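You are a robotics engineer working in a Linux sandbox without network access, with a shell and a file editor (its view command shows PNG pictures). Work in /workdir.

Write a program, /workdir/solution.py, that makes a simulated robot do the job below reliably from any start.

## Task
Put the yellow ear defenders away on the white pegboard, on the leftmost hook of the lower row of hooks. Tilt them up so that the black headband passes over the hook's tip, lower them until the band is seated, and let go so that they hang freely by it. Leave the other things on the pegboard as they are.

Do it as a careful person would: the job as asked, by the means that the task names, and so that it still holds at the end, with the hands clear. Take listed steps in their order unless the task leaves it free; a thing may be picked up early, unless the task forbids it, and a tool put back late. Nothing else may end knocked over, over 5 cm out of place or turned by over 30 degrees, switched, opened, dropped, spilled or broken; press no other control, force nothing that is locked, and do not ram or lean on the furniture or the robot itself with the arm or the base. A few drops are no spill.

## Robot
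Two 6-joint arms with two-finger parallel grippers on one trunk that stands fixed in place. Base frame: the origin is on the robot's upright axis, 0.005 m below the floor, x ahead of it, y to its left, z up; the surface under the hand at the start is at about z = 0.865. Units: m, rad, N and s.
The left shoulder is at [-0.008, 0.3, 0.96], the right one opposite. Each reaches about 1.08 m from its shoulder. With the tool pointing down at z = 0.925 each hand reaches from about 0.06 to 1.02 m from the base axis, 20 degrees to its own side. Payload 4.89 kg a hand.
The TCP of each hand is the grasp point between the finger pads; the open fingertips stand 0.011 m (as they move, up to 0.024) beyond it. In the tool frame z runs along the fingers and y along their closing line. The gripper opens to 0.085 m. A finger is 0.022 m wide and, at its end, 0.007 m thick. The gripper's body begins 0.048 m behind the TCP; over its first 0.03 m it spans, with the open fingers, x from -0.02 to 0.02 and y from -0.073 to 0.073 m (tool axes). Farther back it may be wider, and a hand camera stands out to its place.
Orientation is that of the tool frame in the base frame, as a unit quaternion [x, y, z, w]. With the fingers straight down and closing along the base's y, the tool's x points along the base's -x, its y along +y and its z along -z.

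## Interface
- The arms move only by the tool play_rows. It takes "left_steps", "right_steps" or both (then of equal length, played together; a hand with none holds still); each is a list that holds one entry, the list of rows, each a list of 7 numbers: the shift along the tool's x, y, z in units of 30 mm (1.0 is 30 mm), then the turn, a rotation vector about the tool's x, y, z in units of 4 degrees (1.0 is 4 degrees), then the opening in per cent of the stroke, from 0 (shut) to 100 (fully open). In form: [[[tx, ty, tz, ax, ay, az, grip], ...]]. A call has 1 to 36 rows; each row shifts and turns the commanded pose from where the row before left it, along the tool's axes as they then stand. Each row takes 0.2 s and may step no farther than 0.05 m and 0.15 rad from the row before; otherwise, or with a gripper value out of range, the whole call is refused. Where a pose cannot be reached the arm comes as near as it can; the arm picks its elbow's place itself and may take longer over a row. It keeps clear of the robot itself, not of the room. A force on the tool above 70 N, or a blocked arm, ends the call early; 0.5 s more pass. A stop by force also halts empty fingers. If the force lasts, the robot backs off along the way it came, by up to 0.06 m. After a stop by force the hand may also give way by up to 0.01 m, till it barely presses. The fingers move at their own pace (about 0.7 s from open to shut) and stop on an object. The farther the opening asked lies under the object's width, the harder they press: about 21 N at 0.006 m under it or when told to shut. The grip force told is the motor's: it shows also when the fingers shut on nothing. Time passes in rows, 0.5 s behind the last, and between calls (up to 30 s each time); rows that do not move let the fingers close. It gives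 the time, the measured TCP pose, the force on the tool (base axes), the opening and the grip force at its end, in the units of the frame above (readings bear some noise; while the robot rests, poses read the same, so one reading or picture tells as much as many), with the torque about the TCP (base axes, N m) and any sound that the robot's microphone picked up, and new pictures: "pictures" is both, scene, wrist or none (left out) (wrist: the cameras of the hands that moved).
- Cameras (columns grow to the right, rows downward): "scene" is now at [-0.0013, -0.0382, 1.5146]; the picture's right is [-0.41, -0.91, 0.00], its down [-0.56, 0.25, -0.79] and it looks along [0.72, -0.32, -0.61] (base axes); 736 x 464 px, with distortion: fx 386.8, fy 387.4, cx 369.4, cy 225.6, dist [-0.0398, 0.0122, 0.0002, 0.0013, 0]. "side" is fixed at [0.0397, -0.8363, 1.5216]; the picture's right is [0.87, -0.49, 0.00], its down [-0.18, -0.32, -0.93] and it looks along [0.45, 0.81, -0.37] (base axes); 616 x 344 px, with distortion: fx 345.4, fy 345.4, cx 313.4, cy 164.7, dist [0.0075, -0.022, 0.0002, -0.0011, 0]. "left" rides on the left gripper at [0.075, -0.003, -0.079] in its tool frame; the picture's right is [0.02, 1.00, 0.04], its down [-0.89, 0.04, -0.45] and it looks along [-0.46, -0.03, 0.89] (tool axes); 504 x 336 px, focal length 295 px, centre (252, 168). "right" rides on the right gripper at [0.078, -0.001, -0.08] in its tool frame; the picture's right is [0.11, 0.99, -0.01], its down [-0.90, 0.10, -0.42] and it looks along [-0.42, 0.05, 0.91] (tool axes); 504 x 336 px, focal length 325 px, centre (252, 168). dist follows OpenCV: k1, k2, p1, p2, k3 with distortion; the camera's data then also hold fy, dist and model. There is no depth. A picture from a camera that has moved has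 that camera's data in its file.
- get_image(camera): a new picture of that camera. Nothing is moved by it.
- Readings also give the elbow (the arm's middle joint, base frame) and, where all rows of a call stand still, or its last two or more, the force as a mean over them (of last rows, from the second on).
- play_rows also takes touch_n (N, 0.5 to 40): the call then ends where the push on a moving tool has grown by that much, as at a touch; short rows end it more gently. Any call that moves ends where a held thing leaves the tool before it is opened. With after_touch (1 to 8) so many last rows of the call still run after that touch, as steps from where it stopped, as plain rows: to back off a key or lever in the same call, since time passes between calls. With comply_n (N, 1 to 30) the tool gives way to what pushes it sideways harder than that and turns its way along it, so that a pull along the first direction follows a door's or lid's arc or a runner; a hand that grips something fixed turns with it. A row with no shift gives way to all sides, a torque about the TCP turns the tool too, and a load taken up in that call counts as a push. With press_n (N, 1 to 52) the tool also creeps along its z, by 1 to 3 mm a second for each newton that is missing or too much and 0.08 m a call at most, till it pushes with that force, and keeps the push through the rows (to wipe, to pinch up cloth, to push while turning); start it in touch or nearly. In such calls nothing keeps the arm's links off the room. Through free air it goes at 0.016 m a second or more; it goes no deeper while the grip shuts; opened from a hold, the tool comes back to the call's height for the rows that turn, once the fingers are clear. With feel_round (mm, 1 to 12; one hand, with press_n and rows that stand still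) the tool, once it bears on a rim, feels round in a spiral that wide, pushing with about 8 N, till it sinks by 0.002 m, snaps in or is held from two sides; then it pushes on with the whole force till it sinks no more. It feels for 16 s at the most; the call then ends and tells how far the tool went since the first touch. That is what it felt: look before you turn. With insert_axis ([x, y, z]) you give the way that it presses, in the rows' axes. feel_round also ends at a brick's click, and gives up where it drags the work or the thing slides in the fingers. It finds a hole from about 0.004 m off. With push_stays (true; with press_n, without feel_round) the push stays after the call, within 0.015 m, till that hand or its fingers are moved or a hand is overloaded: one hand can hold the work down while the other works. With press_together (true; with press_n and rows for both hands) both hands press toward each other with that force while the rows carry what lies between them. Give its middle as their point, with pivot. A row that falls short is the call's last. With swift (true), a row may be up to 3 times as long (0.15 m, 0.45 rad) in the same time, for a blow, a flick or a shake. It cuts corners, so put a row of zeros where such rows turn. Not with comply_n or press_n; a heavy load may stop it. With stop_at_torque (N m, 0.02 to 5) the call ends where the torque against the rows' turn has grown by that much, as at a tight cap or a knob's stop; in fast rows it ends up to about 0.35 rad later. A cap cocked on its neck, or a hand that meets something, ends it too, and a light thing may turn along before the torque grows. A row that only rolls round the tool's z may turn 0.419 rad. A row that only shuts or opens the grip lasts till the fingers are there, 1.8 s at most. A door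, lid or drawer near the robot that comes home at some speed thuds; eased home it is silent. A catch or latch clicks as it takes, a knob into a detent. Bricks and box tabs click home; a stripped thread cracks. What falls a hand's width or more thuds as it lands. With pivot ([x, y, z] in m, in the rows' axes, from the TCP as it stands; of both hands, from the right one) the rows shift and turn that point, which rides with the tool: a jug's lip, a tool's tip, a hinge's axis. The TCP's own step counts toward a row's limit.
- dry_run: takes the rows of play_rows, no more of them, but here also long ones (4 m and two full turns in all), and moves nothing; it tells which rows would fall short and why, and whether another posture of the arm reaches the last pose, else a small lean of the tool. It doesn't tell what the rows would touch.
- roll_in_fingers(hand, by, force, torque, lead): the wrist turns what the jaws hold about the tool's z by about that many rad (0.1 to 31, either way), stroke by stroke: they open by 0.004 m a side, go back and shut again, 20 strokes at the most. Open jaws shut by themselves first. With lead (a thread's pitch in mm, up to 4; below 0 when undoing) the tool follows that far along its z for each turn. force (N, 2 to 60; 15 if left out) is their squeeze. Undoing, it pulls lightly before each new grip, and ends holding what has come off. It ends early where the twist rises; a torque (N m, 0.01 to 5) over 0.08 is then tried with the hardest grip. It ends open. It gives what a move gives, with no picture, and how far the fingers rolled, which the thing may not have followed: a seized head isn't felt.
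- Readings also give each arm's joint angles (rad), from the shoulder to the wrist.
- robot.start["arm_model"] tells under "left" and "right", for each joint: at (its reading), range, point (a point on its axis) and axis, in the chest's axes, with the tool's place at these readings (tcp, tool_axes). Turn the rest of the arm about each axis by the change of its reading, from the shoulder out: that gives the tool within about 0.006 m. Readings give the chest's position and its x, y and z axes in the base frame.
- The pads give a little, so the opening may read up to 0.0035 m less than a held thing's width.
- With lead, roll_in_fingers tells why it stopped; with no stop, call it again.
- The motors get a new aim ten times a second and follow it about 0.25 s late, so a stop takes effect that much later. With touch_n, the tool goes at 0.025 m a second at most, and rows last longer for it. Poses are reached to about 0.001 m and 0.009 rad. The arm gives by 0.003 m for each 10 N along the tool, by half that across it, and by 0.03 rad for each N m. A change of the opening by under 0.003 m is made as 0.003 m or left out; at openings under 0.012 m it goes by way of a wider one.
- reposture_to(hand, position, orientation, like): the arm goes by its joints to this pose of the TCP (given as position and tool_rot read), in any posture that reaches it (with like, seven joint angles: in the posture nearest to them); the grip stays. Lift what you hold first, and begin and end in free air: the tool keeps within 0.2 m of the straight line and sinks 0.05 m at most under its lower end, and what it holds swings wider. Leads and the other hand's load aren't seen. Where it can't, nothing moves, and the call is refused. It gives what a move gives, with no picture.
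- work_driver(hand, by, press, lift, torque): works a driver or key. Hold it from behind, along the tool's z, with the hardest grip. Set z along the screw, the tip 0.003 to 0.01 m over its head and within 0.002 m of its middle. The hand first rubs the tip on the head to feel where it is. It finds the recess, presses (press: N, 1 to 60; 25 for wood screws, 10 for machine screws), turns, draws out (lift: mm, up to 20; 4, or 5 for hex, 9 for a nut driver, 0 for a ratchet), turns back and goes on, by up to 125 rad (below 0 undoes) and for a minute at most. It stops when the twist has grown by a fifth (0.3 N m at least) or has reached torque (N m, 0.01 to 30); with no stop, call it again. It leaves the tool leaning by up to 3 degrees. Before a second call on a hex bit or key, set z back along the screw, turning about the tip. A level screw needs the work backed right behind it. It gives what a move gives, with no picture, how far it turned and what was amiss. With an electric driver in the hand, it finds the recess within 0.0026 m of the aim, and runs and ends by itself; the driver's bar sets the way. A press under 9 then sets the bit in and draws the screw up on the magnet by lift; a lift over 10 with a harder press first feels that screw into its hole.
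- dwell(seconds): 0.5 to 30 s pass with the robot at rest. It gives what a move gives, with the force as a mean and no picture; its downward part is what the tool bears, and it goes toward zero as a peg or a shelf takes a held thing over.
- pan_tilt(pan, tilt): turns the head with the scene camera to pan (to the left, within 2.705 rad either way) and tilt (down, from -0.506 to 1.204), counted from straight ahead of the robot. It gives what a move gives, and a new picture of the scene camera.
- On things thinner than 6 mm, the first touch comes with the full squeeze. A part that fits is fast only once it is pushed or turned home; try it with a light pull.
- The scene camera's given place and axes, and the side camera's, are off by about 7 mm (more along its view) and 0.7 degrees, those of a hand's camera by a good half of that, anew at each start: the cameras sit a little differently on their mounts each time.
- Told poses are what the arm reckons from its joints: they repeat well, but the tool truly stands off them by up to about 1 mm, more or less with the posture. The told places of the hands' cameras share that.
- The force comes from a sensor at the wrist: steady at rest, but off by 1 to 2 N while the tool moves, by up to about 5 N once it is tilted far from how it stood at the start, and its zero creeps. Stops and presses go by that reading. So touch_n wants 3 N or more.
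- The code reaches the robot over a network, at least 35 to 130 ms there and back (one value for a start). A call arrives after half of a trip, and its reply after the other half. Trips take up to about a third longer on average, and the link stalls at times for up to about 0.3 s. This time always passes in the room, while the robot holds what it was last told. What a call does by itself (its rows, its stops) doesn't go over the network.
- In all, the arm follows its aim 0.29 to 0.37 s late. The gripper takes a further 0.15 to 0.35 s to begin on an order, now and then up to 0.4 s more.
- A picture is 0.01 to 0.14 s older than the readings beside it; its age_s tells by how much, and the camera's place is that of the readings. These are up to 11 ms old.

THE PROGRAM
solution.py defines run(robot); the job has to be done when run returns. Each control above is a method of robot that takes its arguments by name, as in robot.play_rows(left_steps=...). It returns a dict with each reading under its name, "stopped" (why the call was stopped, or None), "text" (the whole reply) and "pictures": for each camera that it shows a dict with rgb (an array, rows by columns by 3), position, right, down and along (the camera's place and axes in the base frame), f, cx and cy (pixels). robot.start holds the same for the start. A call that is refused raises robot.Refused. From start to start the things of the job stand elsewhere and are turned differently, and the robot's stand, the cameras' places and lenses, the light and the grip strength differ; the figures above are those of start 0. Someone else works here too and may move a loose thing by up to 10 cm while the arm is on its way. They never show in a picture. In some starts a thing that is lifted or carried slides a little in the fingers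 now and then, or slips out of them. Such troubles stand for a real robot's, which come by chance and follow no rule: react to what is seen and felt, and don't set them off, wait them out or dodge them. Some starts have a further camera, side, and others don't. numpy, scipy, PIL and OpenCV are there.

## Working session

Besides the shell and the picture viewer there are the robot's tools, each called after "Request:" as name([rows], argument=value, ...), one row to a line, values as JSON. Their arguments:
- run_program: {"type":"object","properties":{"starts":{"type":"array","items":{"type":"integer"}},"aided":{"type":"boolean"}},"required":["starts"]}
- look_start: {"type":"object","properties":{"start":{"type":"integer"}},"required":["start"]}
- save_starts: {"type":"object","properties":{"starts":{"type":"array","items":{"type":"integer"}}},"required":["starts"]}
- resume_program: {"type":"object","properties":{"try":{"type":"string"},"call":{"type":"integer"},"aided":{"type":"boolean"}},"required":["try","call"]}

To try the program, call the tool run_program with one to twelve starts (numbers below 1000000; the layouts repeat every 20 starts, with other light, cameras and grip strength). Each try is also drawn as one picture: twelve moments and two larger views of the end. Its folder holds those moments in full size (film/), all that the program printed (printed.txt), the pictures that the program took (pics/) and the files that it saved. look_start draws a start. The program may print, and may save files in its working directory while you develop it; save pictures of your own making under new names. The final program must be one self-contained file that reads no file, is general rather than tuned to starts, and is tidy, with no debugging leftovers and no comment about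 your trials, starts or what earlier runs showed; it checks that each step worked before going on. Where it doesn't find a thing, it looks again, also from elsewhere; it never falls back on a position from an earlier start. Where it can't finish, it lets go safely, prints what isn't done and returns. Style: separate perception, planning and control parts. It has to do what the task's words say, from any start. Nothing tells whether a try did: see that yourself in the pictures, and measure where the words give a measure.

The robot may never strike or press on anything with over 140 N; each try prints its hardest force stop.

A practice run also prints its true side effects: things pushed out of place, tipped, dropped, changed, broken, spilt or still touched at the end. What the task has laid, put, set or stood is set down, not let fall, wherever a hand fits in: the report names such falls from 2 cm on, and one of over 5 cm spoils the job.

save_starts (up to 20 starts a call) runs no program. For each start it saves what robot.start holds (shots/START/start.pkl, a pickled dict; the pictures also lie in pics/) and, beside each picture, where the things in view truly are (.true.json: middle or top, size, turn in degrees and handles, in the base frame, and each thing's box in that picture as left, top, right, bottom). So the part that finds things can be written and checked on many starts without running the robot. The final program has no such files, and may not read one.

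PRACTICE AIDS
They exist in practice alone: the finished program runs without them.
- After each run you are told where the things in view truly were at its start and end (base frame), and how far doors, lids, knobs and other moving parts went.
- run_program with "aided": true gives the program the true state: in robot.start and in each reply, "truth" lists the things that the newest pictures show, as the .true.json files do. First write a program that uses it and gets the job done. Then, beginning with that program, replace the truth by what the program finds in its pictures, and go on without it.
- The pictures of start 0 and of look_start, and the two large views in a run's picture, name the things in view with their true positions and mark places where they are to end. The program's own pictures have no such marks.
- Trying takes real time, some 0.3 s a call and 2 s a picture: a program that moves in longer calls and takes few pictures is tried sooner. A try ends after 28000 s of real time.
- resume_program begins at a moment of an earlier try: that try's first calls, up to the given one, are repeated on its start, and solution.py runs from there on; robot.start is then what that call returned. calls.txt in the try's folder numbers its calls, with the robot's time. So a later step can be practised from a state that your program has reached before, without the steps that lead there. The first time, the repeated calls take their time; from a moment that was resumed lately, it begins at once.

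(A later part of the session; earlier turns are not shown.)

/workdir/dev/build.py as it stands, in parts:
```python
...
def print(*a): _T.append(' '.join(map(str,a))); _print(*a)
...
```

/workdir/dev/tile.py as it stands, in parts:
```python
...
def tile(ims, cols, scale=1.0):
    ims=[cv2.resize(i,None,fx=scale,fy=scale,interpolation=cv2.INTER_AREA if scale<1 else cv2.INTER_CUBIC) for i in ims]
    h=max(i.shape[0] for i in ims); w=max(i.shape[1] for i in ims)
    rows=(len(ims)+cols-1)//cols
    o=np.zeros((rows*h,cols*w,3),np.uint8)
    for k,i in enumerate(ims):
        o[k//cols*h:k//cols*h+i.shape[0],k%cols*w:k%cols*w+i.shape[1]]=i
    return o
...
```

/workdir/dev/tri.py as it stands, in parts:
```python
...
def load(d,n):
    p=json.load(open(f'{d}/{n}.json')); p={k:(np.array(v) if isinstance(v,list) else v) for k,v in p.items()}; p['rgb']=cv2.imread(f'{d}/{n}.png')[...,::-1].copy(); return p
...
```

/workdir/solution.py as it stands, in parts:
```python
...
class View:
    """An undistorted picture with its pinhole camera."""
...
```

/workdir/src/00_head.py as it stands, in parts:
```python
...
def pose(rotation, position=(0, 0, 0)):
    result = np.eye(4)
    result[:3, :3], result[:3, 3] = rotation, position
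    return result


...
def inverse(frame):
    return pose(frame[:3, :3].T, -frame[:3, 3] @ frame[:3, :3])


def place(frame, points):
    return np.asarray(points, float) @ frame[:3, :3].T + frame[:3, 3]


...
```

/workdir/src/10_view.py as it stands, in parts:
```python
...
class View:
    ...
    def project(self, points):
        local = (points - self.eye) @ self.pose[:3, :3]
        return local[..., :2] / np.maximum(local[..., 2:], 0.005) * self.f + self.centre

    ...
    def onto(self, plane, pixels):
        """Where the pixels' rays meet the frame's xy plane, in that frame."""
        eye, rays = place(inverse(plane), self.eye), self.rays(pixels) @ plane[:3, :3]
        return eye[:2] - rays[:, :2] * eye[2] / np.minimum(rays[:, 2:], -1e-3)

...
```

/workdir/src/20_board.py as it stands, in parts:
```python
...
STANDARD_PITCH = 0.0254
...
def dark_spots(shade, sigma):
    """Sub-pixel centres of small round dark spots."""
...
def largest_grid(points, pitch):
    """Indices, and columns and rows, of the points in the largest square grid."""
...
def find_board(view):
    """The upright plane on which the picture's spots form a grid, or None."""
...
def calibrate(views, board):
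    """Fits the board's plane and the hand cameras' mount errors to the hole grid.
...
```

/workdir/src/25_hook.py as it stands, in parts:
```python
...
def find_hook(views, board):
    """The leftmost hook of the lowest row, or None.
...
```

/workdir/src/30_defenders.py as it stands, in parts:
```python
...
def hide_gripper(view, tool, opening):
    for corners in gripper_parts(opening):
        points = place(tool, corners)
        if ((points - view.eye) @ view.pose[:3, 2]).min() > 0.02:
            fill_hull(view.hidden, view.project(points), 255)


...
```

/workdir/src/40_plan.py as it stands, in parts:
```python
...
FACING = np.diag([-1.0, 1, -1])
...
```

View /workdir/runs/024_start61/film.png

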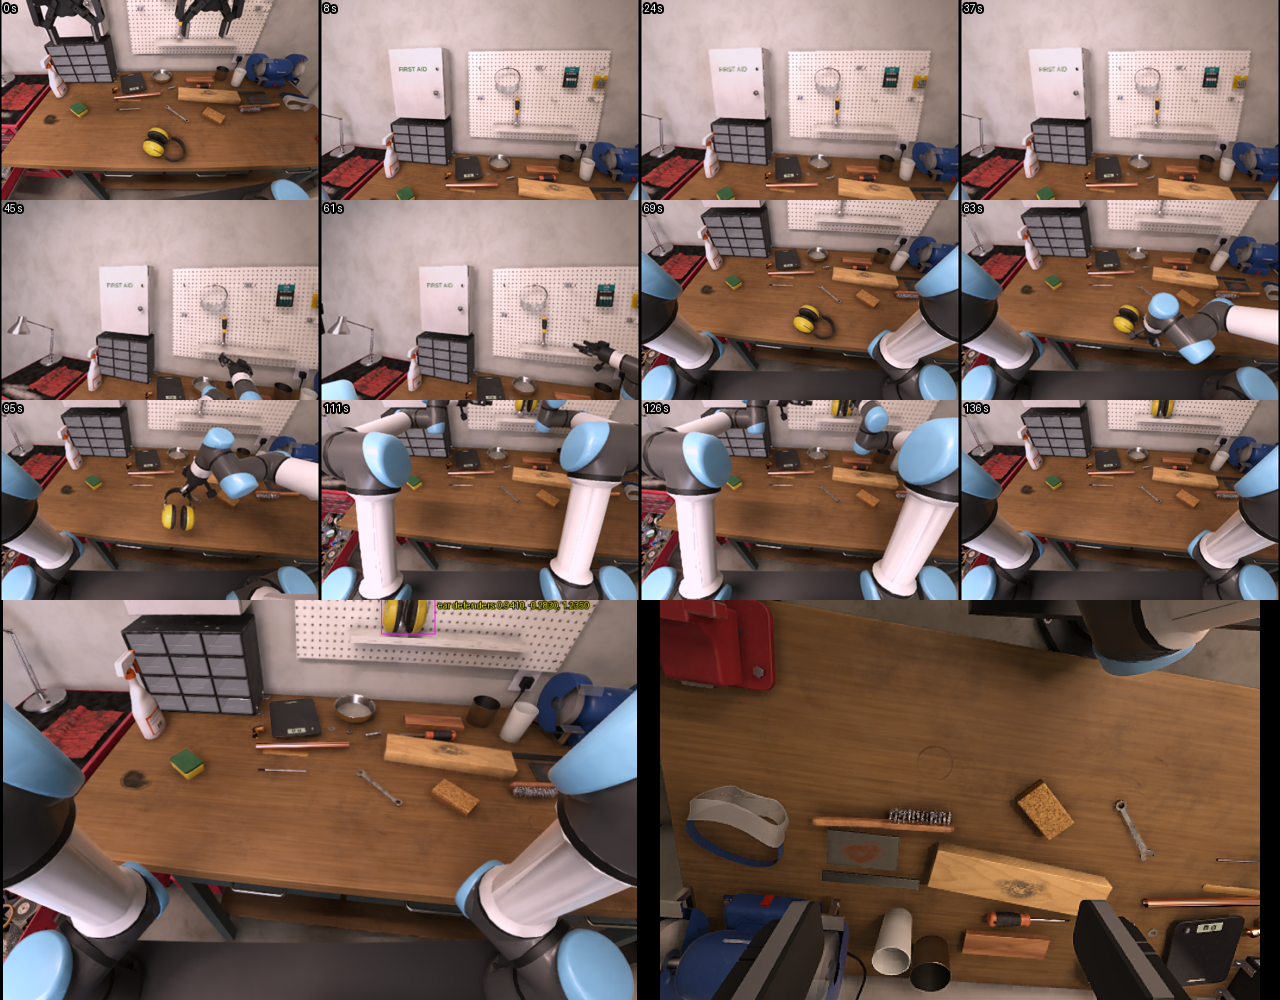

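```bash
cd /workdir && ls runs/024_start61/pics | head -30; cut -c1-150 runs/024_start61/calls.txt | head -40; cat runs/024_start61/pics/$(ls runs/024_start61/pics | grep json | sed -n 6p); ls dev; cat dev/tile.py
```

```text
000_left.json
000_left.png
000_right.json
000_right.png
000_scene.json
000_scene.png
000_side.json
000_side.png
006_scene.json
006_scene.png
010_left.json
010_left.png
013_left.json
013_left.png
016_left.json
016_left.png
022_right.json
022_right.png
026_right.json
026_right.png
029_right.json
029_right.png
033_scene.json
033_scene.png
037_left.json
037_left.png
040_left.json
040_left.png
043_left.json
043_left.png
1 0.1 s dry_run
2 3.2 s play_rows
3 3.4 s dry_run
4 6.3 s play_rows
5 7.7 s pan_tilt
6 7.9 s dry_run
7 14.2 s play_rows
8 14.2 s get_image
9 14.3 s dry_run
10 16.7 s play_rows
11 16.8 s get_image
12 16.9 s dry_run
13 18.9 s play_rows
14 18.9 s get_image
15 19.0 s dry_run
16 24.4 s play_rows
17 24.5 s dry_run
18 28.3 s play_rows
19 28.4 s get_image
20 28.5 s dry_run
21 30.8 s play_rows
22 30.9 s get_image
23 31.0 s dry_run
24 33.0 s play_rows
25 33.0 s get_image
26 33.2 s dry_run
27 36.5 s play_rows
28 38.5 s pan_tilt
29 38.6 s dry_run
30 44.6 s play_rows
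31 44.7 s get_image
32 44.8 s dry_run
33 47.2 s play_rows
34 47.3 s get_image
35 47.4 s dry_run
36 49.3 s play_rows
37 49.4 s get_image
38 49.5 s dry_run
39 54.9 s play_rows
40 55.0 s dry_run
{"position": [0.6717, -0.2341, 1.1395], "right": [-0.0192, 0.9288, 0.37], "down": [-0.5306, -0.3232, 0.7837], "along": [0.8475, -0.1813, 0.4989], "f": 297.0, "cx": 252.0, "cy": 168.0, "age_s": 0.045}a.png
b.png
base.py
build.py
c.png
cup.py
drop.py
ends.png
ex1.py
ex2.py
ex3.py
fault.py
final_v1.py
hold.py
last.py
load.py
pic.py
reach.py
scan.py
shape.pkl
shape.py
stat.py
sub.py
swing.py
t1.py
t10.py
t2.py
t3.py
t4.py
t5.py
t6.py
t7.py
t8.py
t9.py
tile.py
tri.py
v1.py
import cv2, numpy as np, sys
def tile(ims, cols, scale=1.0):
    ims=[cv2.resize(i,None,fx=scale,fy=scale,interpolation=cv2.INTER_AREA if scale<1 else cv2.INTER_CUBIC) for i in ims]
    h=max(i.shape[0] for i in ims); w=max(i.shape[1] for i in ims)
    rows=(len(ims)+cols-1)//cols
    o=np.zeros((rows*h,cols*w,3),np.uint8)
    for k,i in enumerate(ims):
        o[k//cols*h:k//cols*h+i.shape[0],k%cols*w:k%cols*w+i.shape[1]]=i
    return o
if __name__=='__main__':
    out,cols,scale=sys.argv[1],int(sys.argv[2]),float(sys.argv[3])
    ims=[]
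    for f in sys.argv[4:]:
        i=cv2.imread(f); cv2.putText(i,f[-45:],(3,14),0,0.45,(0,255,0),1); ims.append(i)
    cv2.imwrite(out,tile(ims,cols,scale))
```

```bash
cd /workdir && cat dev/load.py; cat > dev/surveys.py <<'E'
"""Loads the surveys of all earlier runs from their saved pictures."""
import glob,json,os,sys,pickle,re
import numpy as np, cv2
sys.path.insert(0,'/workdir')
import solution as S
def pic(f):
    p=json.load(open(f[:-4]+'.json')); p['rgb']=cv2.imread(f)[:,:,::-1].copy(); return p
def surveys(d):
    fs=sorted(f for f in glob.glob(d+'/pics/*.png') if not os.path.basename(f).startswith('000'))
    out=[];cur=None
    for f in fs:
        cam=os.path.basename(f)[4:-4]
        if cam=='scene':
            al=json.load(open(f[:-4]+'.json'))['along']
            if al[2]<-0.4: break
            cur=[f]; out.append(cur)
        elif cur: cur.append(f)
    return [o for o in out if 5<=len(o)<=7]
def views(files):
    return [S.View(os.path.basename(f)[4:-4],pic(f)) for f in files]
if __name__=='__main__':
    for d in sorted(glob.glob('/workdir/runs/*')):
        s=surveys(d)
        if s: print(os.path.basename(d),[len(x) for x in s],end='; ')
E
python dev/surveys.py; P=runs/024_start61/pics; python dev/tile.py dev/a.png 3 1.0 $(ls $P/*.png | grep -v "000_\|scene" | head -12); ls runs/024_start61/pics | grep -v "png\|left.json\|right.json\|scene.json"; cat runs/024_start61/pics/000_left.json
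```

```text
import glob,pickle,numpy as np,json,time,sys
np.set_printoptions(suppress=True,precision=2,linewidth=200)
QUIET=[False]
def trace(*a):
    if not QUIET[0]: print('   ',*[np.round(x,3) if isinstance(x,(float,np.floating)) else x for x in a])
for _f in sorted(glob.glob('/workdir/src/[0-9]*.py')): exec(compile(open(_f).read(),_f,'exec'))
from tile import tile
def thing(r,n): return ([t for t in r['truth'] if n in t['name']] or [None])[0]
def tool(r,h): return pose(Rotation.from_quat(r[h+'_tool_rot']).as_matrix(),r[h+'_position'])
def mk(r,cam=None,err={}):
    cam=cam or list(r['pictures'])[0]
    v=View(cam,r['pictures'][cam],err.get(cam,np.zeros(6)))
    for h in OUTWARD: hide_gripper(v,tool(r,h),r[h+'_width'])
    return v
def overlay(v,s,text=''):
    im=np.ascontiguousarray(np.clip(v.rgb[...,::-1],0,255).astype(np.uint8))
    im[cv2.morphologyEx(v.hidden,cv2.MORPH_GRADIENT,np.ones((2,2)))>0]=(0,0,255)
    if s is not None:
        _,px,_,ins,_=outline(v,s)
        for p,c in zip(px,ins): cv2.circle(im,tuple(np.round(p).astype(int)),1,(0,255,0) if c==1 else (255,0,0),-1)
    cv2.putText(im,text,(4,18),0,0.6,(0,255,255),2); return im
def err(s,E):
    return np.r_[place(s.pose,[0,0.0535*s.scale,0])-E['handles'][0]]*1000
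005_start1 [7]; 005_start2 [7]; 005_start3 [7]; 005_start5 [7]; 005_start6 [7]; 005_start7 [7]; 006_start2 [7]; 006_start9 [7]; 007_start10 [7]; 007_start11 [7]; 007_start12 [7]; 007_start13 [7]; 007_start14 [7]; 007_start15 [7]; 007_start16 [7]; 007_start17 [7]; 007_start18 [7]; 007_start19 [7]; 007_start20 [7]; 007_start21 [7]; 010_start14 [7]; 011_start10 [7]; 011_start12 [7]; 011_start13 [7]; 011_start15 [7]; 012_start0 [7]; 012_start2 [7]; 015_start0 [7]; 015_start2 [7]; 016_start0 [7]; 016_start2 [7]; 016_start20 [7]; 016_start21 [7]; 017_start0 [7]; 017_start2 [7]; 017_start20 [7]; 017_start21 [7]; 018_start0 [7]; 018_start14 [7]; 018_start16 [7]; 018_start2 [7]; 018_start20 [7]; 018_start21 [7]; 019_start22 [7]; 019_start23 [7]; 019_start24 [7]; 019_start25 [7]; 019_start26 [7]; 019_start27 [7]; 019_start28 [7]; 019_start29 [7]; 019_start30 [7]; 019_start31 [7]; 019_start32 [7]; 019_start33 [7]; 020_start16 [7]; 020_start23 [7]; 020_start29 [7]; 021_start0 [7]; 021_start14 [7]; 021_start2 [7]; 021_start20 [7]; 021_start23 [7]; 021_start24 [7]; 021_start31 [7]; 021_start32 [7]; 022_start34 [7]; 022_start35 [7]; 022_start36 [7]; 022_start37 [7]; 022_start38 [7]; 022_start39 [7]; 022_start40 [7]; 022_start41 [7]; 022_start42 [7]; 022_start43 [7]; 022_start44 [7]; 022_start45 [7]; 023_start46 [7]; 023_start47 [7]; 023_start48 [7]; 023_start49 [7]; 023_start50 [7]; 023_start51 [7]; 023_start52 [7]; 023_start53 [7]; 023_start54 [7]; 023_start55 [7]; 023_start56 [7]; 023_start57 [7]; 024_start1066 [7]; 024_start2067 [7]; 024_start3072 [7]; 024_start4081 [7]; 024_start58 [7]; 024_start59 [7]; 024_start60 [7]; 024_start61 [7, 7]; 024_start62 [7]; 024_start63 [7]; 024_start64 [7]; 024_start65 [7]; 000_side.json
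{"position": [0.2806, 0.136, 1.4686], "right": [0.0402, 0.9974, 0.0593], "down": [0.9006, -0.0619, 0.4302], "along": [0.4327, 0.0362, -0.9008], "f": 297.0, "cx": 252.0, "cy": 168.0, "age_s": 0.021}
```

View /workdir/dev/a.png

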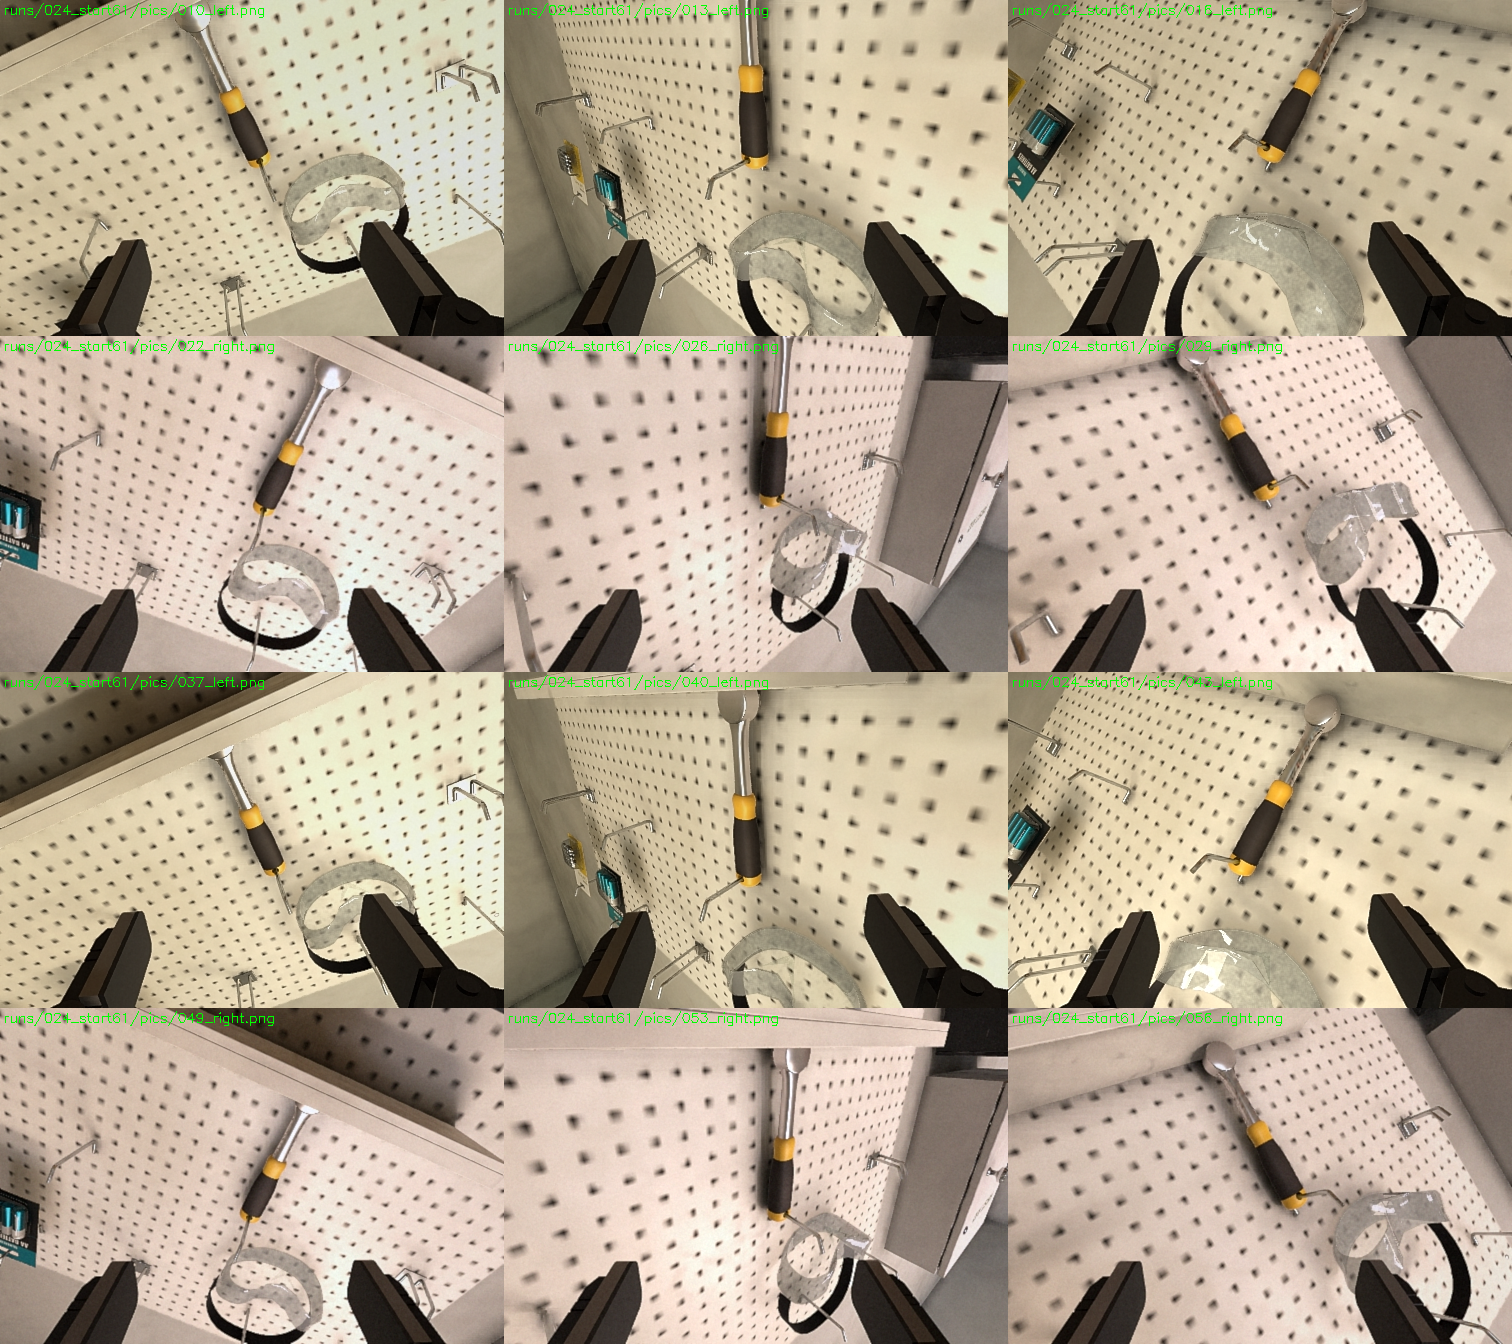

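```bash
cd /workdir/dev && cat > t11.py <<'E'
from load import *
import surveys as SV, os
ims=[]
def show(f):
    view=View('scene',SV.pic(f))
    spots=dark_spots(view.shade,1.0)
    b=find_board(view)
    k=3
    im=cv2.resize(np.clip(view.rgb[...,::-1],0,255).astype(np.uint8),None,fx=k,fy=k,interpolation=cv2.INTER_CUBIC)
    raw=im.copy()
    pts=view.onto(b.pose,spots); mem,_=largest_grid(pts,STANDARD_PITCH)
    for i,p in enumerate(spots): cv2.circle(im,tuple(np.round((p+.5)*k-.5).astype(int)),2,(0,200,0) if i in mem else (0,0,255),-1)
    c=view.project(place(b.pose,[[0,0,0],[b.size[0],0,0],[*b.size,0],[0,b.size[1],0]]))
    cv2.polylines(im,[np.round(c*k).astype(np.int32)],True,(255,0,0),1)
    return im[300:1150,960:],raw[300:1150,960:]
a,raw=show(SV.surveys('/workdir/runs/024_start61')[0][0])
cv2.imwrite('a.png',tile([a,raw],1))
out=[]
for d in sorted(glob.glob('/workdir/runs/0*')):
    if int(os.path.basename(d)[:3]) not in (5,7,19,22,23,24): continue
    for s in SV.surveys(d):
        v=View('scene',SV.pic(s[0])); b=find_board(v)
        sp=dark_spots(v.shade,1.0)
        out.append(f"{os.path.basename(d)[9:]}:{(b.size/0.0254).round(0).astype(int).tolist()} {len(largest_grid(v.onto(b.pose,sp),STANDARD_PITCH)[0])}/{len(sp)}")
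print('  '.join(out))
E
python t11.py
```

```text
1:[35, 24] 777/1359  2:[35, 23] 758/1104  3:[35, 24] 768/1142  5:[35, 24] 775/1304  6:[35, 24] 779/1417  7:[35, 24] 787/1153  10:[35, 24] 769/1050  11:[35, 24] 799/1166  12:[35, 24] 790/1063  13:[35, 24] 782/1042  14:[35, 23] 763/1288  15:[35, 24] 751/1126  16:[35, 23] 760/1128  17:[35, 23] 766/1081  18:[35, 24] 767/1152  19:[35, 24] 769/1112  20:[35, 23] 768/1467  21:[35, 24] 794/1144  22:[36, 25] 774/1241  23:[35, 24] 786/1150  24:[35, 24] 767/1112  25:[35, 24] 777/1285  26:[35, 24] 790/1108  27:[35, 24] 788/1211  28:[35, 23] 743/1078  29:[35, 23] 754/1491  30:[35, 24] 768/1109  31:[35, 24] 769/1368  32:[35, 24] 773/1174  33:[35, 24] 783/1013  34:[35, 24] 782/1205  35:[35, 24] 767/1123  36:[35, 23] 755/1121  37:[35, 24] 771/1024  38:[35, 23] 763/1226  39:[35, 23] 767/1490  40:[35, 24] 775/1095  41:[35, 24] 764/1143  42:[35, 24] 783/1298  43:[35, 24] 771/1206  44:[35, 24] 789/1167  45:[35, 24] 775/1202  46:[35, 24] 784/1284  47:[35, 24] 759/1227  48:[35, 24] 766/1198  49:[35, 24] 766/1118  50:[35, 23] 759/1239  51:[35, 23] 760/1255  52:[35, 24] 792/1012  53:[35, 24] 772/1213  54:[35, 23] 757/1070  55:[35, 24] 782/1340  56:[35, 24] 768/1055  57:[35, 24] 770/1079  1066:[35, 25] 784/1155  2067:[35, 24] 765/1057  3072:[35, 24] 764/1724  4081:[35, 23] 762/1126  58:[35, 24] 766/1037  59:[35, 23] 765/1067  60:[35, 24] 793/1461  61:[26, 23] 335/754  61:[23, 23] 385/681  62:[35, 24] 765/1046  63:[35, 24] 787/1098  64:[36, 24] 752/1335  65:[35, 24] 763/1029
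```

View /workdir/dev/a.png

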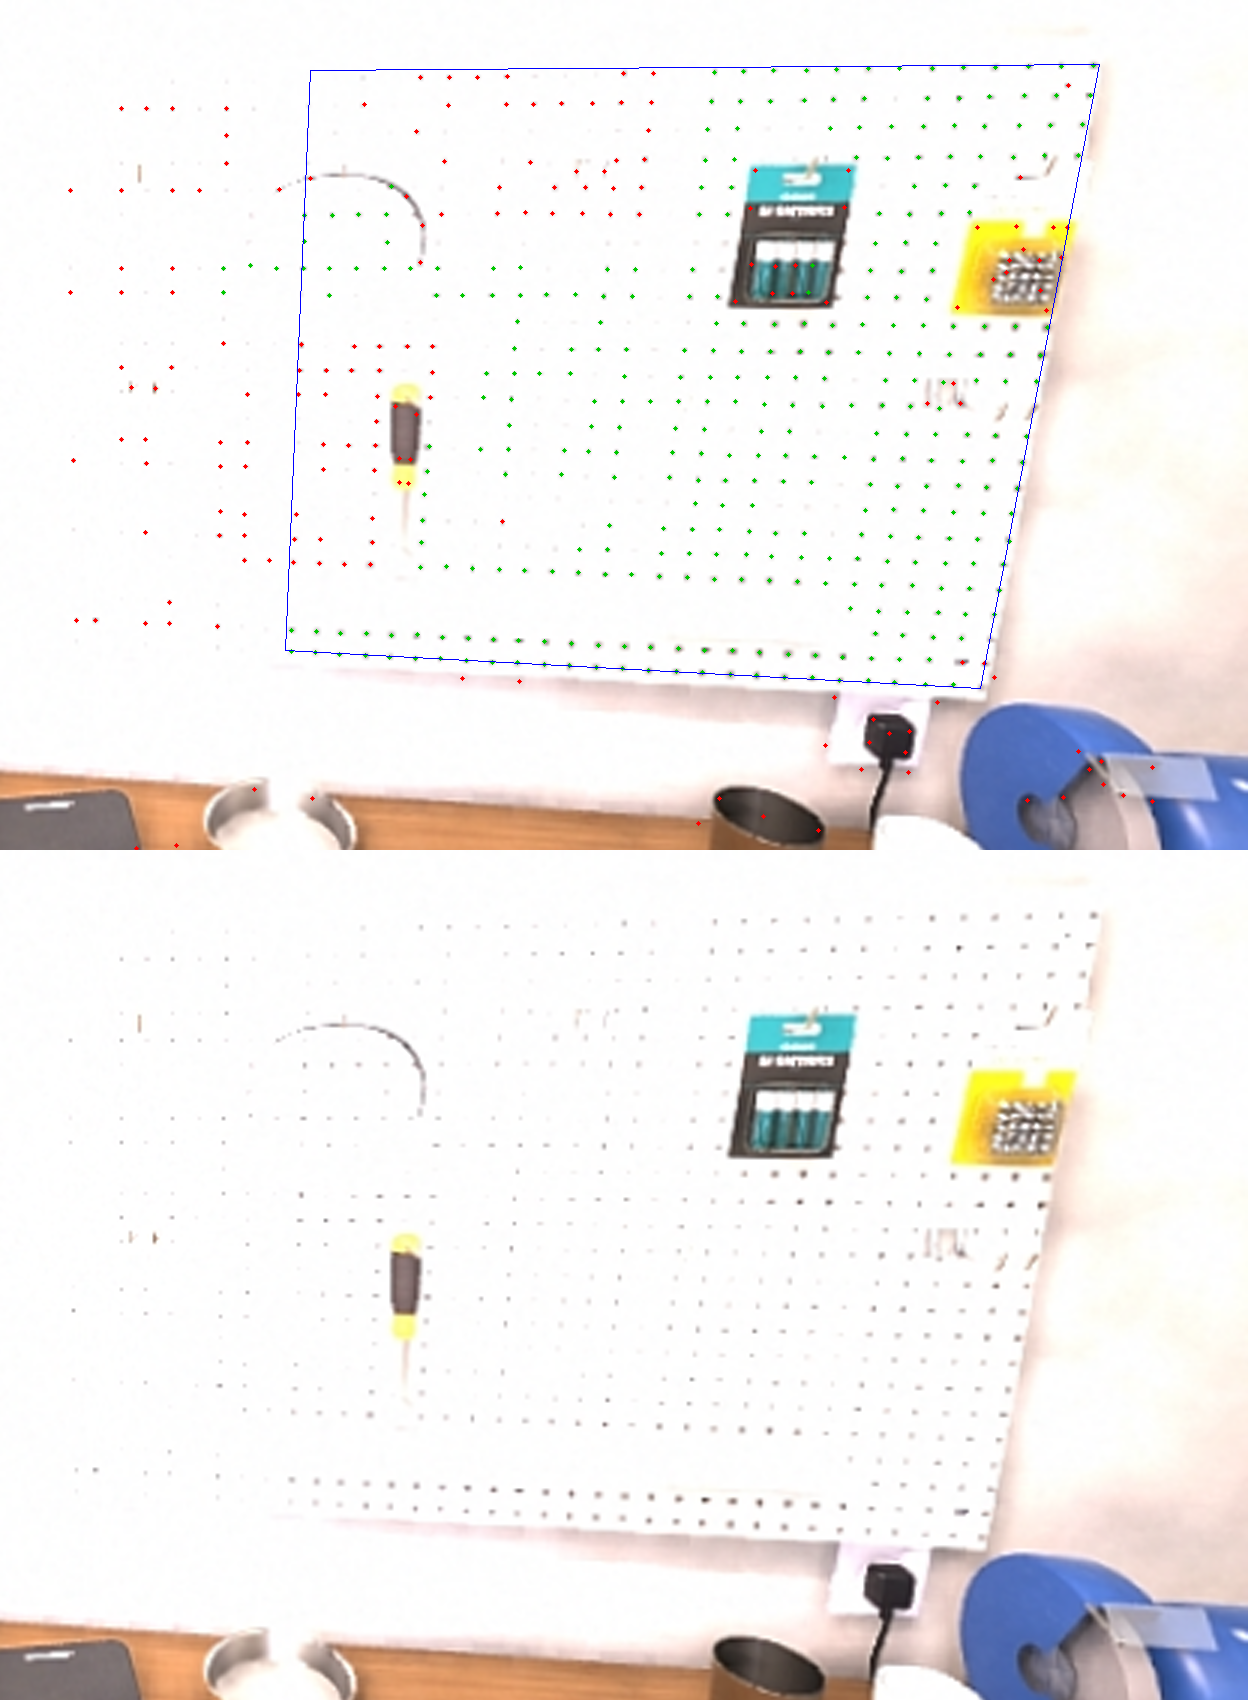

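```bash
cd /workdir/dev && python tile.py a.png 2 1.0 ../runs/024_start61/pics/*scene.png && cat > t12.py <<'E'
from load import *
import surveys as SV, os
rows=[]
for d in sorted(glob.glob('/workdir/runs/0*')):
    if int(os.path.basename(d)[:3]) not in (5,7,19,22,23,24): continue
    for s in SV.surveys(d):
        r=[]
        for f in s:
            im=cv2.imread(f); r.append((np.median(im.mean(axis=2)),(im.min(axis=2)>250).mean()*100))
        st=[np.median(cv2.imread(d+f'/pics/000_{c}.png').mean(axis=2)) for c in ('scene','left','right')]
        rows.append((os.path.basename(d),np.array(r),np.array(st)))
for n,r,st in sorted(rows,key=lambda x:-x[1][:,0].max())[:14]+sorted(rows,key=lambda x:x[1][:,0].min())[:5]:
    print(n,r[:,0].astype(int),r[:,1].round().astype(int),st.astype(int))
E
python t12.py
```

```text
024_start61 [254 196 177 191 188 200 183] [81  0  0  0  0  0  0] [195  93  94]
024_start61 [254 190 176 173 201 194 196] [69  0  0  0  0  0  0] [195  93  94]
024_start58 [186 172 217 205 203 217 249] [ 0  0 10  1  3  6 42] [128 149 152]
022_start36 [184 207 182 175 239 219 205] [ 0  3  0  0 21  8  4] [102  91  93]
022_start45 [124 176 236 226 155 165 158] [ 0  1 27 13  0  0  0] [108 138 101]
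022_start37 [193 162 211 201 151 201 235] [ 1  0  5  0  0  0 31] [105 109 107]
007_start16 [157 139 152 168 203 225 234] [ 0  0  0  0  7 18 28] [135 116 139]
019_start23 [199 226 200 231 202 223 233] [22  2  0  7  0  8 19] [93 97 89]
019_start27 [158 192 213 230 173 160 160] [0 0 0 6 0 0 0] [128 152 125]
024_start64 [138 162 200 229 167 172 211] [ 0  0  9 34  0  0 20] [125 143 112]
024_start63 [197 223 224 184 206 213 204] [4 5 9 0 0 1 0] [117 126 108]
023_start50 [196 171 196 192 154 167 223] [3 0 9 0 0 0 3] [133 128 117]
007_start18 [190 208 180 195 220 205 196] [1 1 0 0 9 0 0] [109 117 104]
019_start31 [176 219 183 172 198 177 197] [5 6 0 0 0 0 0] [ 98 100  90]
024_start62 [153 116 106 109 175 166 157] [0 0 0 0 0 0 0] [114  89 124]
005_start5 [131 148 115 152 168 168 171] [0 0 0 0 0 0 0] [136 126 134]
023_start51 [116 171 155 135 184 166 160] [0 0 0 0 2 0 0] [ 90 104  99]
007_start11 [149 129 133 119 182 157 168] [0 0 0 0 0 0 0] [95 80 85]
022_start45 [124 176 236 226 155 165 158] [ 0  1 27 13  0  0  0] [108 138 101]
```

View /workdir/dev/a.png

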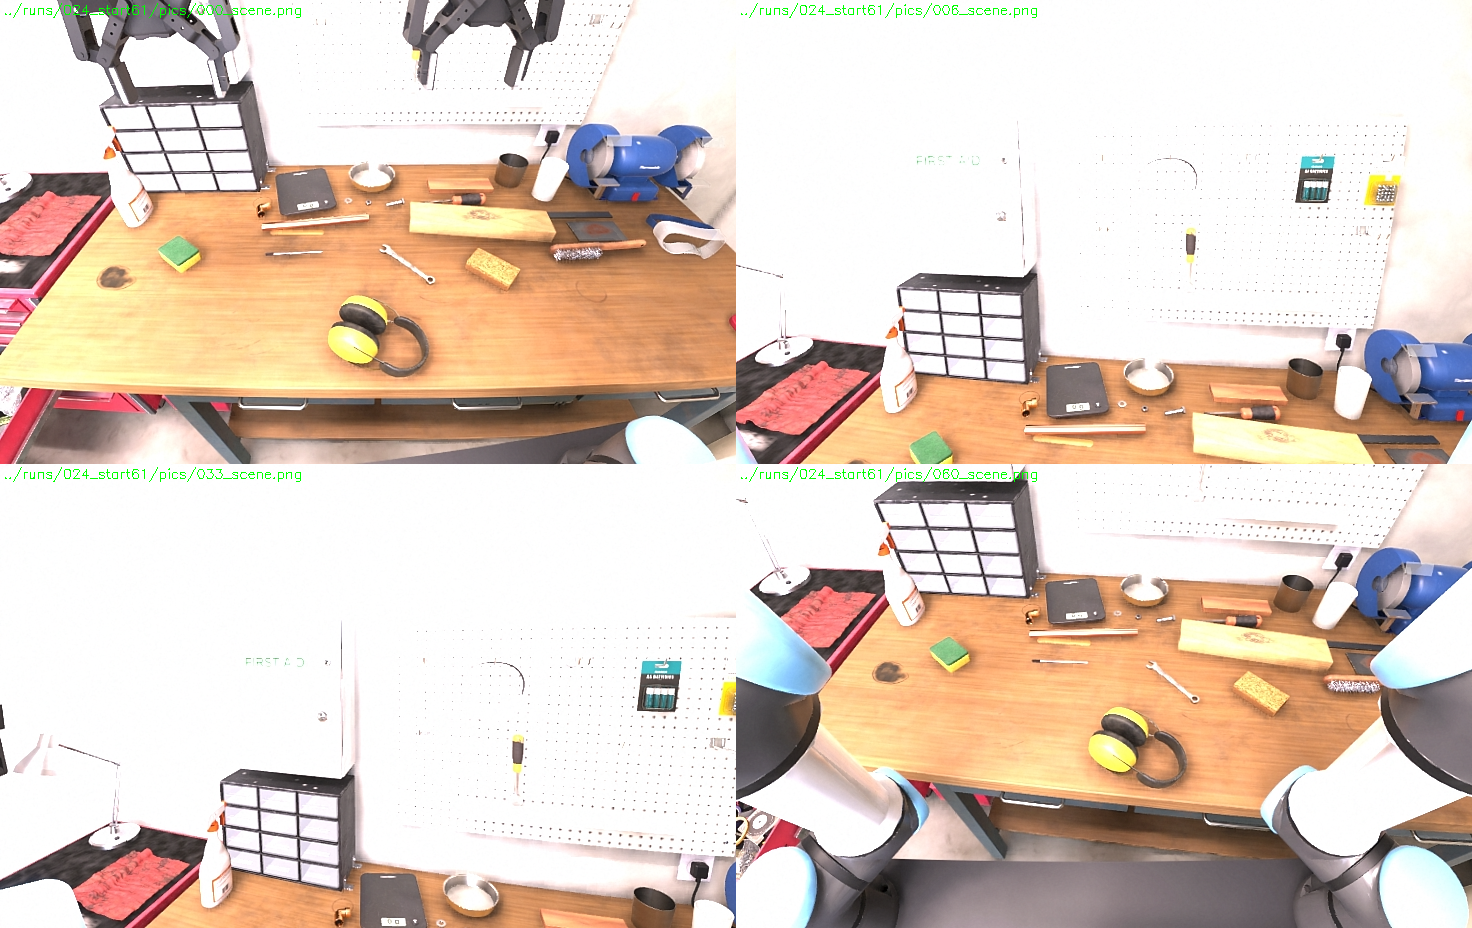

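Request:
save_starts(starts=[100,101,102,103,104,105,106,107,108,109,110,111,112,113,114,115,116,117,118,119])

```text
shots/100: start.pkl, pics/000_scene.true.json, pics/000_right.true.json, pics/000_left.true.json, pics/000_side.true.json
shots/101: start.pkl, pics/000_scene.true.json, pics/000_right.true.json, pics/000_left.true.json, pics/000_side.true.json
shots/102: start.pkl, pics/000_scene.true.json, pics/000_right.true.json, pics/000_left.true.json, pics/000_side.true.json
shots/103: start.pkl, pics/000_scene.true.json, pics/000_right.true.json, pics/000_left.true.json, pics/000_side.true.json
shots/104: start.pkl, pics/000_scene.true.json, pics/000_right.true.json, pics/000_left.true.json, pics/000_side.true.json
shots/105: start.pkl, pics/000_scene.true.json, pics/000_right.true.json, pics/000_left.true.json, pics/000_side.true.json
shots/106: start.pkl, pics/000_scene.true.json, pics/000_right.true.json, pics/000_left.true.json, pics/000_side.true.json
shots/107: start.pkl, pics/000_scene.true.json, pics/000_right.true.json, pics/000_left.true.json, pics/000_side.true.json
shots/108: start.pkl, pics/000_scene.true.json, pics/000_right.true.json, pics/000_left.true.json, pics/000_side.true.json
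shots/109: start.pkl, pics/000_scene.true.json, pics/000_right.true.json, pics/000_left.true.json, pics/000_side.true.json
shots/110: start.pkl, pics/000_scene.true.json, pics/000_right.true.json, pics/000_left.true.json, pics/000_side.true.json
shots/111: start.pkl, pics/000_scene.true.json, pics/000_right.true.json, pics/000_left.true.json, pics/000_side.true.json
shots/112: start.pkl, pics/000_scene.true.json, pics/000_right.true.json, pics/000_left.true.json, pics/000_side.true.json
shots/113: start.pkl, pics/000_scene.true.json, pics/000_right.true.json, pics/000_left.true.json, pics/000_side.true.json
shots/114: start.pkl, pics/000_scene.true.json, pics/000_right.true.json, pics/000_left.true.json, pics/000_side.true.json
shots/115: start.pkl, pics/000_scene.true.json, pics/000_right.true.json, pics/000_left.true.json, pics/000_side.true.json
shots/116: start.pkl, pics/000_scene.true.json, pics/000_right.true.json, pics/000_left.true.json, pics/000_side.true.json
shots/117: start.pkl, pics/000_scene.true.json, pics/000_right.true.json, pics/000_left.true.json, pics/000_side.true.json
shots/118: start.pkl, pics/000_scene.true.json, pics/000_right.true.json, pics/000_left.true.json, pics/000_side.true.json
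shots/119: start.pkl, pics/000_scene.true.json, pics/000_right.true.json, pics/000_left.true.json, pics/000_side.true.json
```

```bash
cd /workdir/dev && nproc && cat > t13.py <<'E'
from load import *
import load, surveys as SV, os
from multiprocessing import Pool
MOUNT={}
def hand_view(f,gain=1.0):
    p=SV.pic(f); cam=os.path.basename(f)[4:-4]
    p['rgb']=np.clip(p['rgb']*gain,0,255).round()
    v=View(cam,p)
    if cam!='scene':
        # nominal mount: good enough for the finger mask
        d=os.path.dirname(f); s=View(cam,SV.pic(f'{d}/000_{cam}.png'))
        m=pose(FACING.T@s.pose[:3,:3],[0.0765,-0.002,-0.0795])
        hide_gripper(v,v.pose@inverse(m),0.085)
    return v
def one(s):
    T=[]; load.trace=lambda *a:T.append(a)
    b=find_board(hand_view(s[0])); vs=[hand_view(f) for f in s[1:]]
    b,_=calibrate(vs,b); h=find_hook(vs,b)
    pr=[t for t in T if t[0]=='prongs'][0][1]
    return s[0].split('/')[3][9:],' '.join(f'{int(x)},{int(y)}:{int(q*100)}' for x,y,q in pr)
ALL=[s for d in sorted(glob.glob('/workdir/runs/0*')) if int(os.path.basename(d)[:3]) in (5,7,19,22,23,24) for s in SV.surveys(d)]
if __name__=='__main__':
    cv2.setNumThreads(0)
    with Pool(os.cpu_count()) as p:
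        for r in p.map(one,ALL[::2]): print(*r)
E
time OMP_NUM_THREADS=1 OPENBLAS_NUM_THREADS=1 python t13.py
```

```text
2
1 51,495:54 42,286:45 63,288:44 231,493:30 309,288:27 151,421:24 270,523:11
3 114,288:46 103,496:34 94,288:30 361,289:28 283,492:14 114,306:12 244,499:12
6 103,468:61 114,261:56 93,261:38 360,262:36 283,468:26 112,279:14 349,193:13
10 87,309:56 66,309:46 76,511:44 330,310:24 175,438:18 253,510:15 87,325:13
12 76,514:49 87,310:49 67,309:38 331,312:25 177,441:24 252,511:21 301,549:11
14 88,285:47 76,489:40 67,283:33 253,487:28 334,285:24 271,511:13 76,294:11
16 78,466:62 88,261:51 67,261:33 334,261:24 178,391:15 319,253:12 253,463:11
18 114,310:51 93,310:49 102,516:48 202,439:28 358,312:26 114,327:17 277,511:17
20 78,522:44 90,315:44 69,315:41 337,316:38 258,522:15 178,450:14 175,111:12
22 114,285:54 91,285:50 103,490:41 280,489:33 358,288:26 202,418:12 330,277:12
24 76,490:61 88,286:48 67,285:40 88,304:25 334,286:17 255,489:15 64,303:14
26 76,462:61 66,259:50 87,258:45 333,259:25 253,460:13 268,478:13 220,466:11
28 85,279:52 75,481:44 66,279:35 325,280:28 174,411:16 177,450:11 268,502:9
30 88,285:54 66,283:48 76,489:46 331,286:25 252,486:20 87,303:16 76,294:13
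32 88,285:56 76,490:51 67,285:48 331,286:19 88,303:10 318,277:9 255,489:9
34 112,307:57 91,307:49 102,510:49 277,510:31 355,309:30 201,435:15 201,466:14
36 88,285:48 67,285:40 78,490:39 334,286:16 87,303:15 256,490:13 318,258:12
38 112,309:56 102,510:54 91,307:43 355,309:22 201,438:21 279,511:20 90,324:10
40 76,490:54 67,285:41 87,286:41 333,286:28 87,303:19 253,487:16 324,220:13
42 76,490:62 88,285:56 67,285:47 333,288:28 177,415:15 76,294:15 255,490:13
44 76,487:66 87,283:44 64,283:35 331,285:28 255,487:24 87,303:21 319,217:16
46 88,286:59 78,492:57 66,286:42 334,288:28 255,489:18 178,415:17 273,510:11
48 76,489:56 88,285:55 67,285:41 255,490:28 334,286:27 88,304:16 222,496:15
50 103,490:55 112,285:53 91,285:45 280,489:34 202,414:26 358,286:24 114,301:17
52 88,310:56 66,309:40 76,514:35 331,310:19 253,511:16 172,109:13 76,319:12
54 88,286:50 67,286:47 76,493:28 334,288:24 255,490:17 87,303:10 318,277:9
56 102,484:60 112,282:48 91,282:46 277,484:27 355,283:24 240,487:17 336,273:10
1066 87,309:56 76,514:52 66,309:42 331,310:35 252,510:19 271,535:13 87,328:13
3072 88,286:51 78,492:44 67,288:34 256,492:28 336,288:26 88,306:21 324,220:16
58 76,487:57 87,283:56 67,283:37 331,285:34 255,487:24 175,439:14 85,303:13
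60 87,283:54 66,283:47 76,487:46 331,285:24 -5,616:11 174,441:11 76,294:10
61 76,285:48 219,493:15 79,420:12 228,522:11 66,477:10 201,82:10 240,258:9
63 88,288:59 78,496:46 67,288:44 336,289:25 256,492:19 178,420:17 204,486:15
65 78,493:66 88,286:56 67,288:43 336,288:26 255,490:20 178,418:19 88,306:16
real	0m22.491s
user	0m37.657s
sys	0m2.177s
```

Request:
save_starts(starts=[120,121,122,123,124,125,126,127,128,129,130,131,132,133,134,135,136,137,138,139])

```text
shots/120: start.pkl, pics/000_scene.true.json, pics/000_right.true.json, pics/000_left.true.json, pics/000_side.true.json
shots/121: start.pkl, pics/000_scene.true.json, pics/000_right.true.json, pics/000_left.true.json, pics/000_side.true.json
shots/122: start.pkl, pics/000_scene.true.json, pics/000_right.true.json, pics/000_left.true.json, pics/000_side.true.json
shots/123: start.pkl, pics/000_scene.true.json, pics/000_right.true.json, pics/000_left.true.json, pics/000_side.true.json
shots/124: start.pkl, pics/000_scene.true.json, pics/000_right.true.json, pics/000_left.true.json, pics/000_side.true.json
shots/125: start.pkl, pics/000_scene.true.json, pics/000_right.true.json, pics/000_left.true.json, pics/000_side.true.json
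shots/126: start.pkl, pics/000_scene.true.json, pics/000_right.true.json, pics/000_left.true.json, pics/000_side.true.json
shots/127: start.pkl, pics/000_scene.true.json, pics/000_right.true.json, pics/000_left.true.json, pics/000_side.true.json
shots/128: start.pkl, pics/000_scene.true.json, pics/000_right.true.json, pics/000_left.true.json, pics/000_side.true.json
shots/129: start.pkl, pics/000_scene.true.json, pics/000_right.true.json, pics/000_left.true.json, pics/000_side.true.json
shots/130: start.pkl, pics/000_scene.true.json, pics/000_right.true.json, pics/000_left.true.json, pics/000_side.true.json
shots/131: start.pkl, pics/000_scene.true.json, pics/000_right.true.json, pics/000_left.true.json, pics/000_side.true.json
shots/132: start.pkl, pics/000_scene.true.json, pics/000_right.true.json, pics/000_left.true.json, pics/000_side.true.json
shots/133: start.pkl, pics/000_scene.true.json, pics/000_right.true.json, pics/000_left.true.json, pics/000_side.true.json
shots/134: start.pkl, pics/000_scene.true.json, pics/000_right.true.json, pics/000_left.true.json, pics/000_side.true.json
shots/135: start.pkl, pics/000_scene.true.json, pics/000_right.true.json, pics/000_left.true.json, pics/000_side.true.json
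shots/136: start.pkl, pics/000_scene.true.json, pics/000_right.true.json, pics/000_left.true.json, pics/000_side.true.json
shots/137: start.pkl, pics/000_scene.true.json, pics/000_right.true.json, pics/000_left.true.json, pics/000_side.true.json
shots/138: start.pkl, pics/000_scene.true.json, pics/000_right.true.json, pics/000_left.true.json, pics/000_side.true.json
shots/139: start.pkl, pics/000_scene.true.json, pics/000_right.true.json, pics/000_left.true.json, pics/000_side.true.json
```

Request:
save_starts(starts=[140,141,142,143,144,145,146,147,148,149,150,151,152,153,154,155,156,157,158,159])

```text
shots/140: start.pkl, pics/000_scene.true.json, pics/000_right.true.json, pics/000_left.true.json, pics/000_side.true.json
shots/141: start.pkl, pics/000_scene.true.json, pics/000_right.true.json, pics/000_left.true.json, pics/000_side.true.json
shots/142: start.pkl, pics/000_scene.true.json, pics/000_right.true.json, pics/000_left.true.json, pics/000_side.true.json
shots/143: start.pkl, pics/000_scene.true.json, pics/000_right.true.json, pics/000_left.true.json, pics/000_side.true.json
shots/144: start.pkl, pics/000_scene.true.json, pics/000_right.true.json, pics/000_left.true.json, pics/000_side.true.json
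shots/145: start.pkl, pics/000_scene.true.json, pics/000_right.true.json, pics/000_left.true.json, pics/000_side.true.json
shots/146: start.pkl, pics/000_scene.true.json, pics/000_right.true.json, pics/000_left.true.json, pics/000_side.true.json
shots/147: start.pkl, pics/000_scene.true.json, pics/000_right.true.json, pics/000_left.true.json, pics/000_side.true.json
shots/148: start.pkl, pics/000_scene.true.json, pics/000_right.true.json, pics/000_left.true.json, pics/000_side.true.json
shots/149: start.pkl, pics/000_scene.true.json, pics/000_right.true.json, pics/000_left.true.json, pics/000_side.true.json
shots/150: start.pkl, pics/000_scene.true.json, pics/000_right.true.json, pics/000_left.true.json, pics/000_side.true.json
shots/151: start.pkl, pics/000_scene.true.json, pics/000_right.true.json, pics/000_left.true.json, pics/000_side.true.json
shots/152: start.pkl, pics/000_scene.true.json, pics/000_right.true.json, pics/000_left.true.json, pics/000_side.true.json
shots/153: start.pkl, pics/000_scene.true.json, pics/000_right.true.json, pics/000_left.true.json, pics/000_side.true.json
shots/154: start.pkl, pics/000_scene.true.json, pics/000_right.true.json, pics/000_left.true.json, pics/000_side.true.json
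shots/155: start.pkl, pics/000_scene.true.json, pics/000_right.true.json, pics/000_left.true.json, pics/000_side.true.json
shots/156: start.pkl, pics/000_scene.true.json, pics/000_right.true.json, pics/000_left.true.json, pics/000_side.true.json
shots/157: start.pkl, pics/000_scene.true.json, pics/000_right.true.json, pics/000_left.true.json, pics/000_side.true.json
shots/158: start.pkl, pics/000_scene.true.json, pics/000_right.true.json, pics/000_left.true.json, pics/000_side.true.json
shots/159: start.pkl, pics/000_scene.true.json, pics/000_right.true.json, pics/000_left.true.json, pics/000_side.true.json
```

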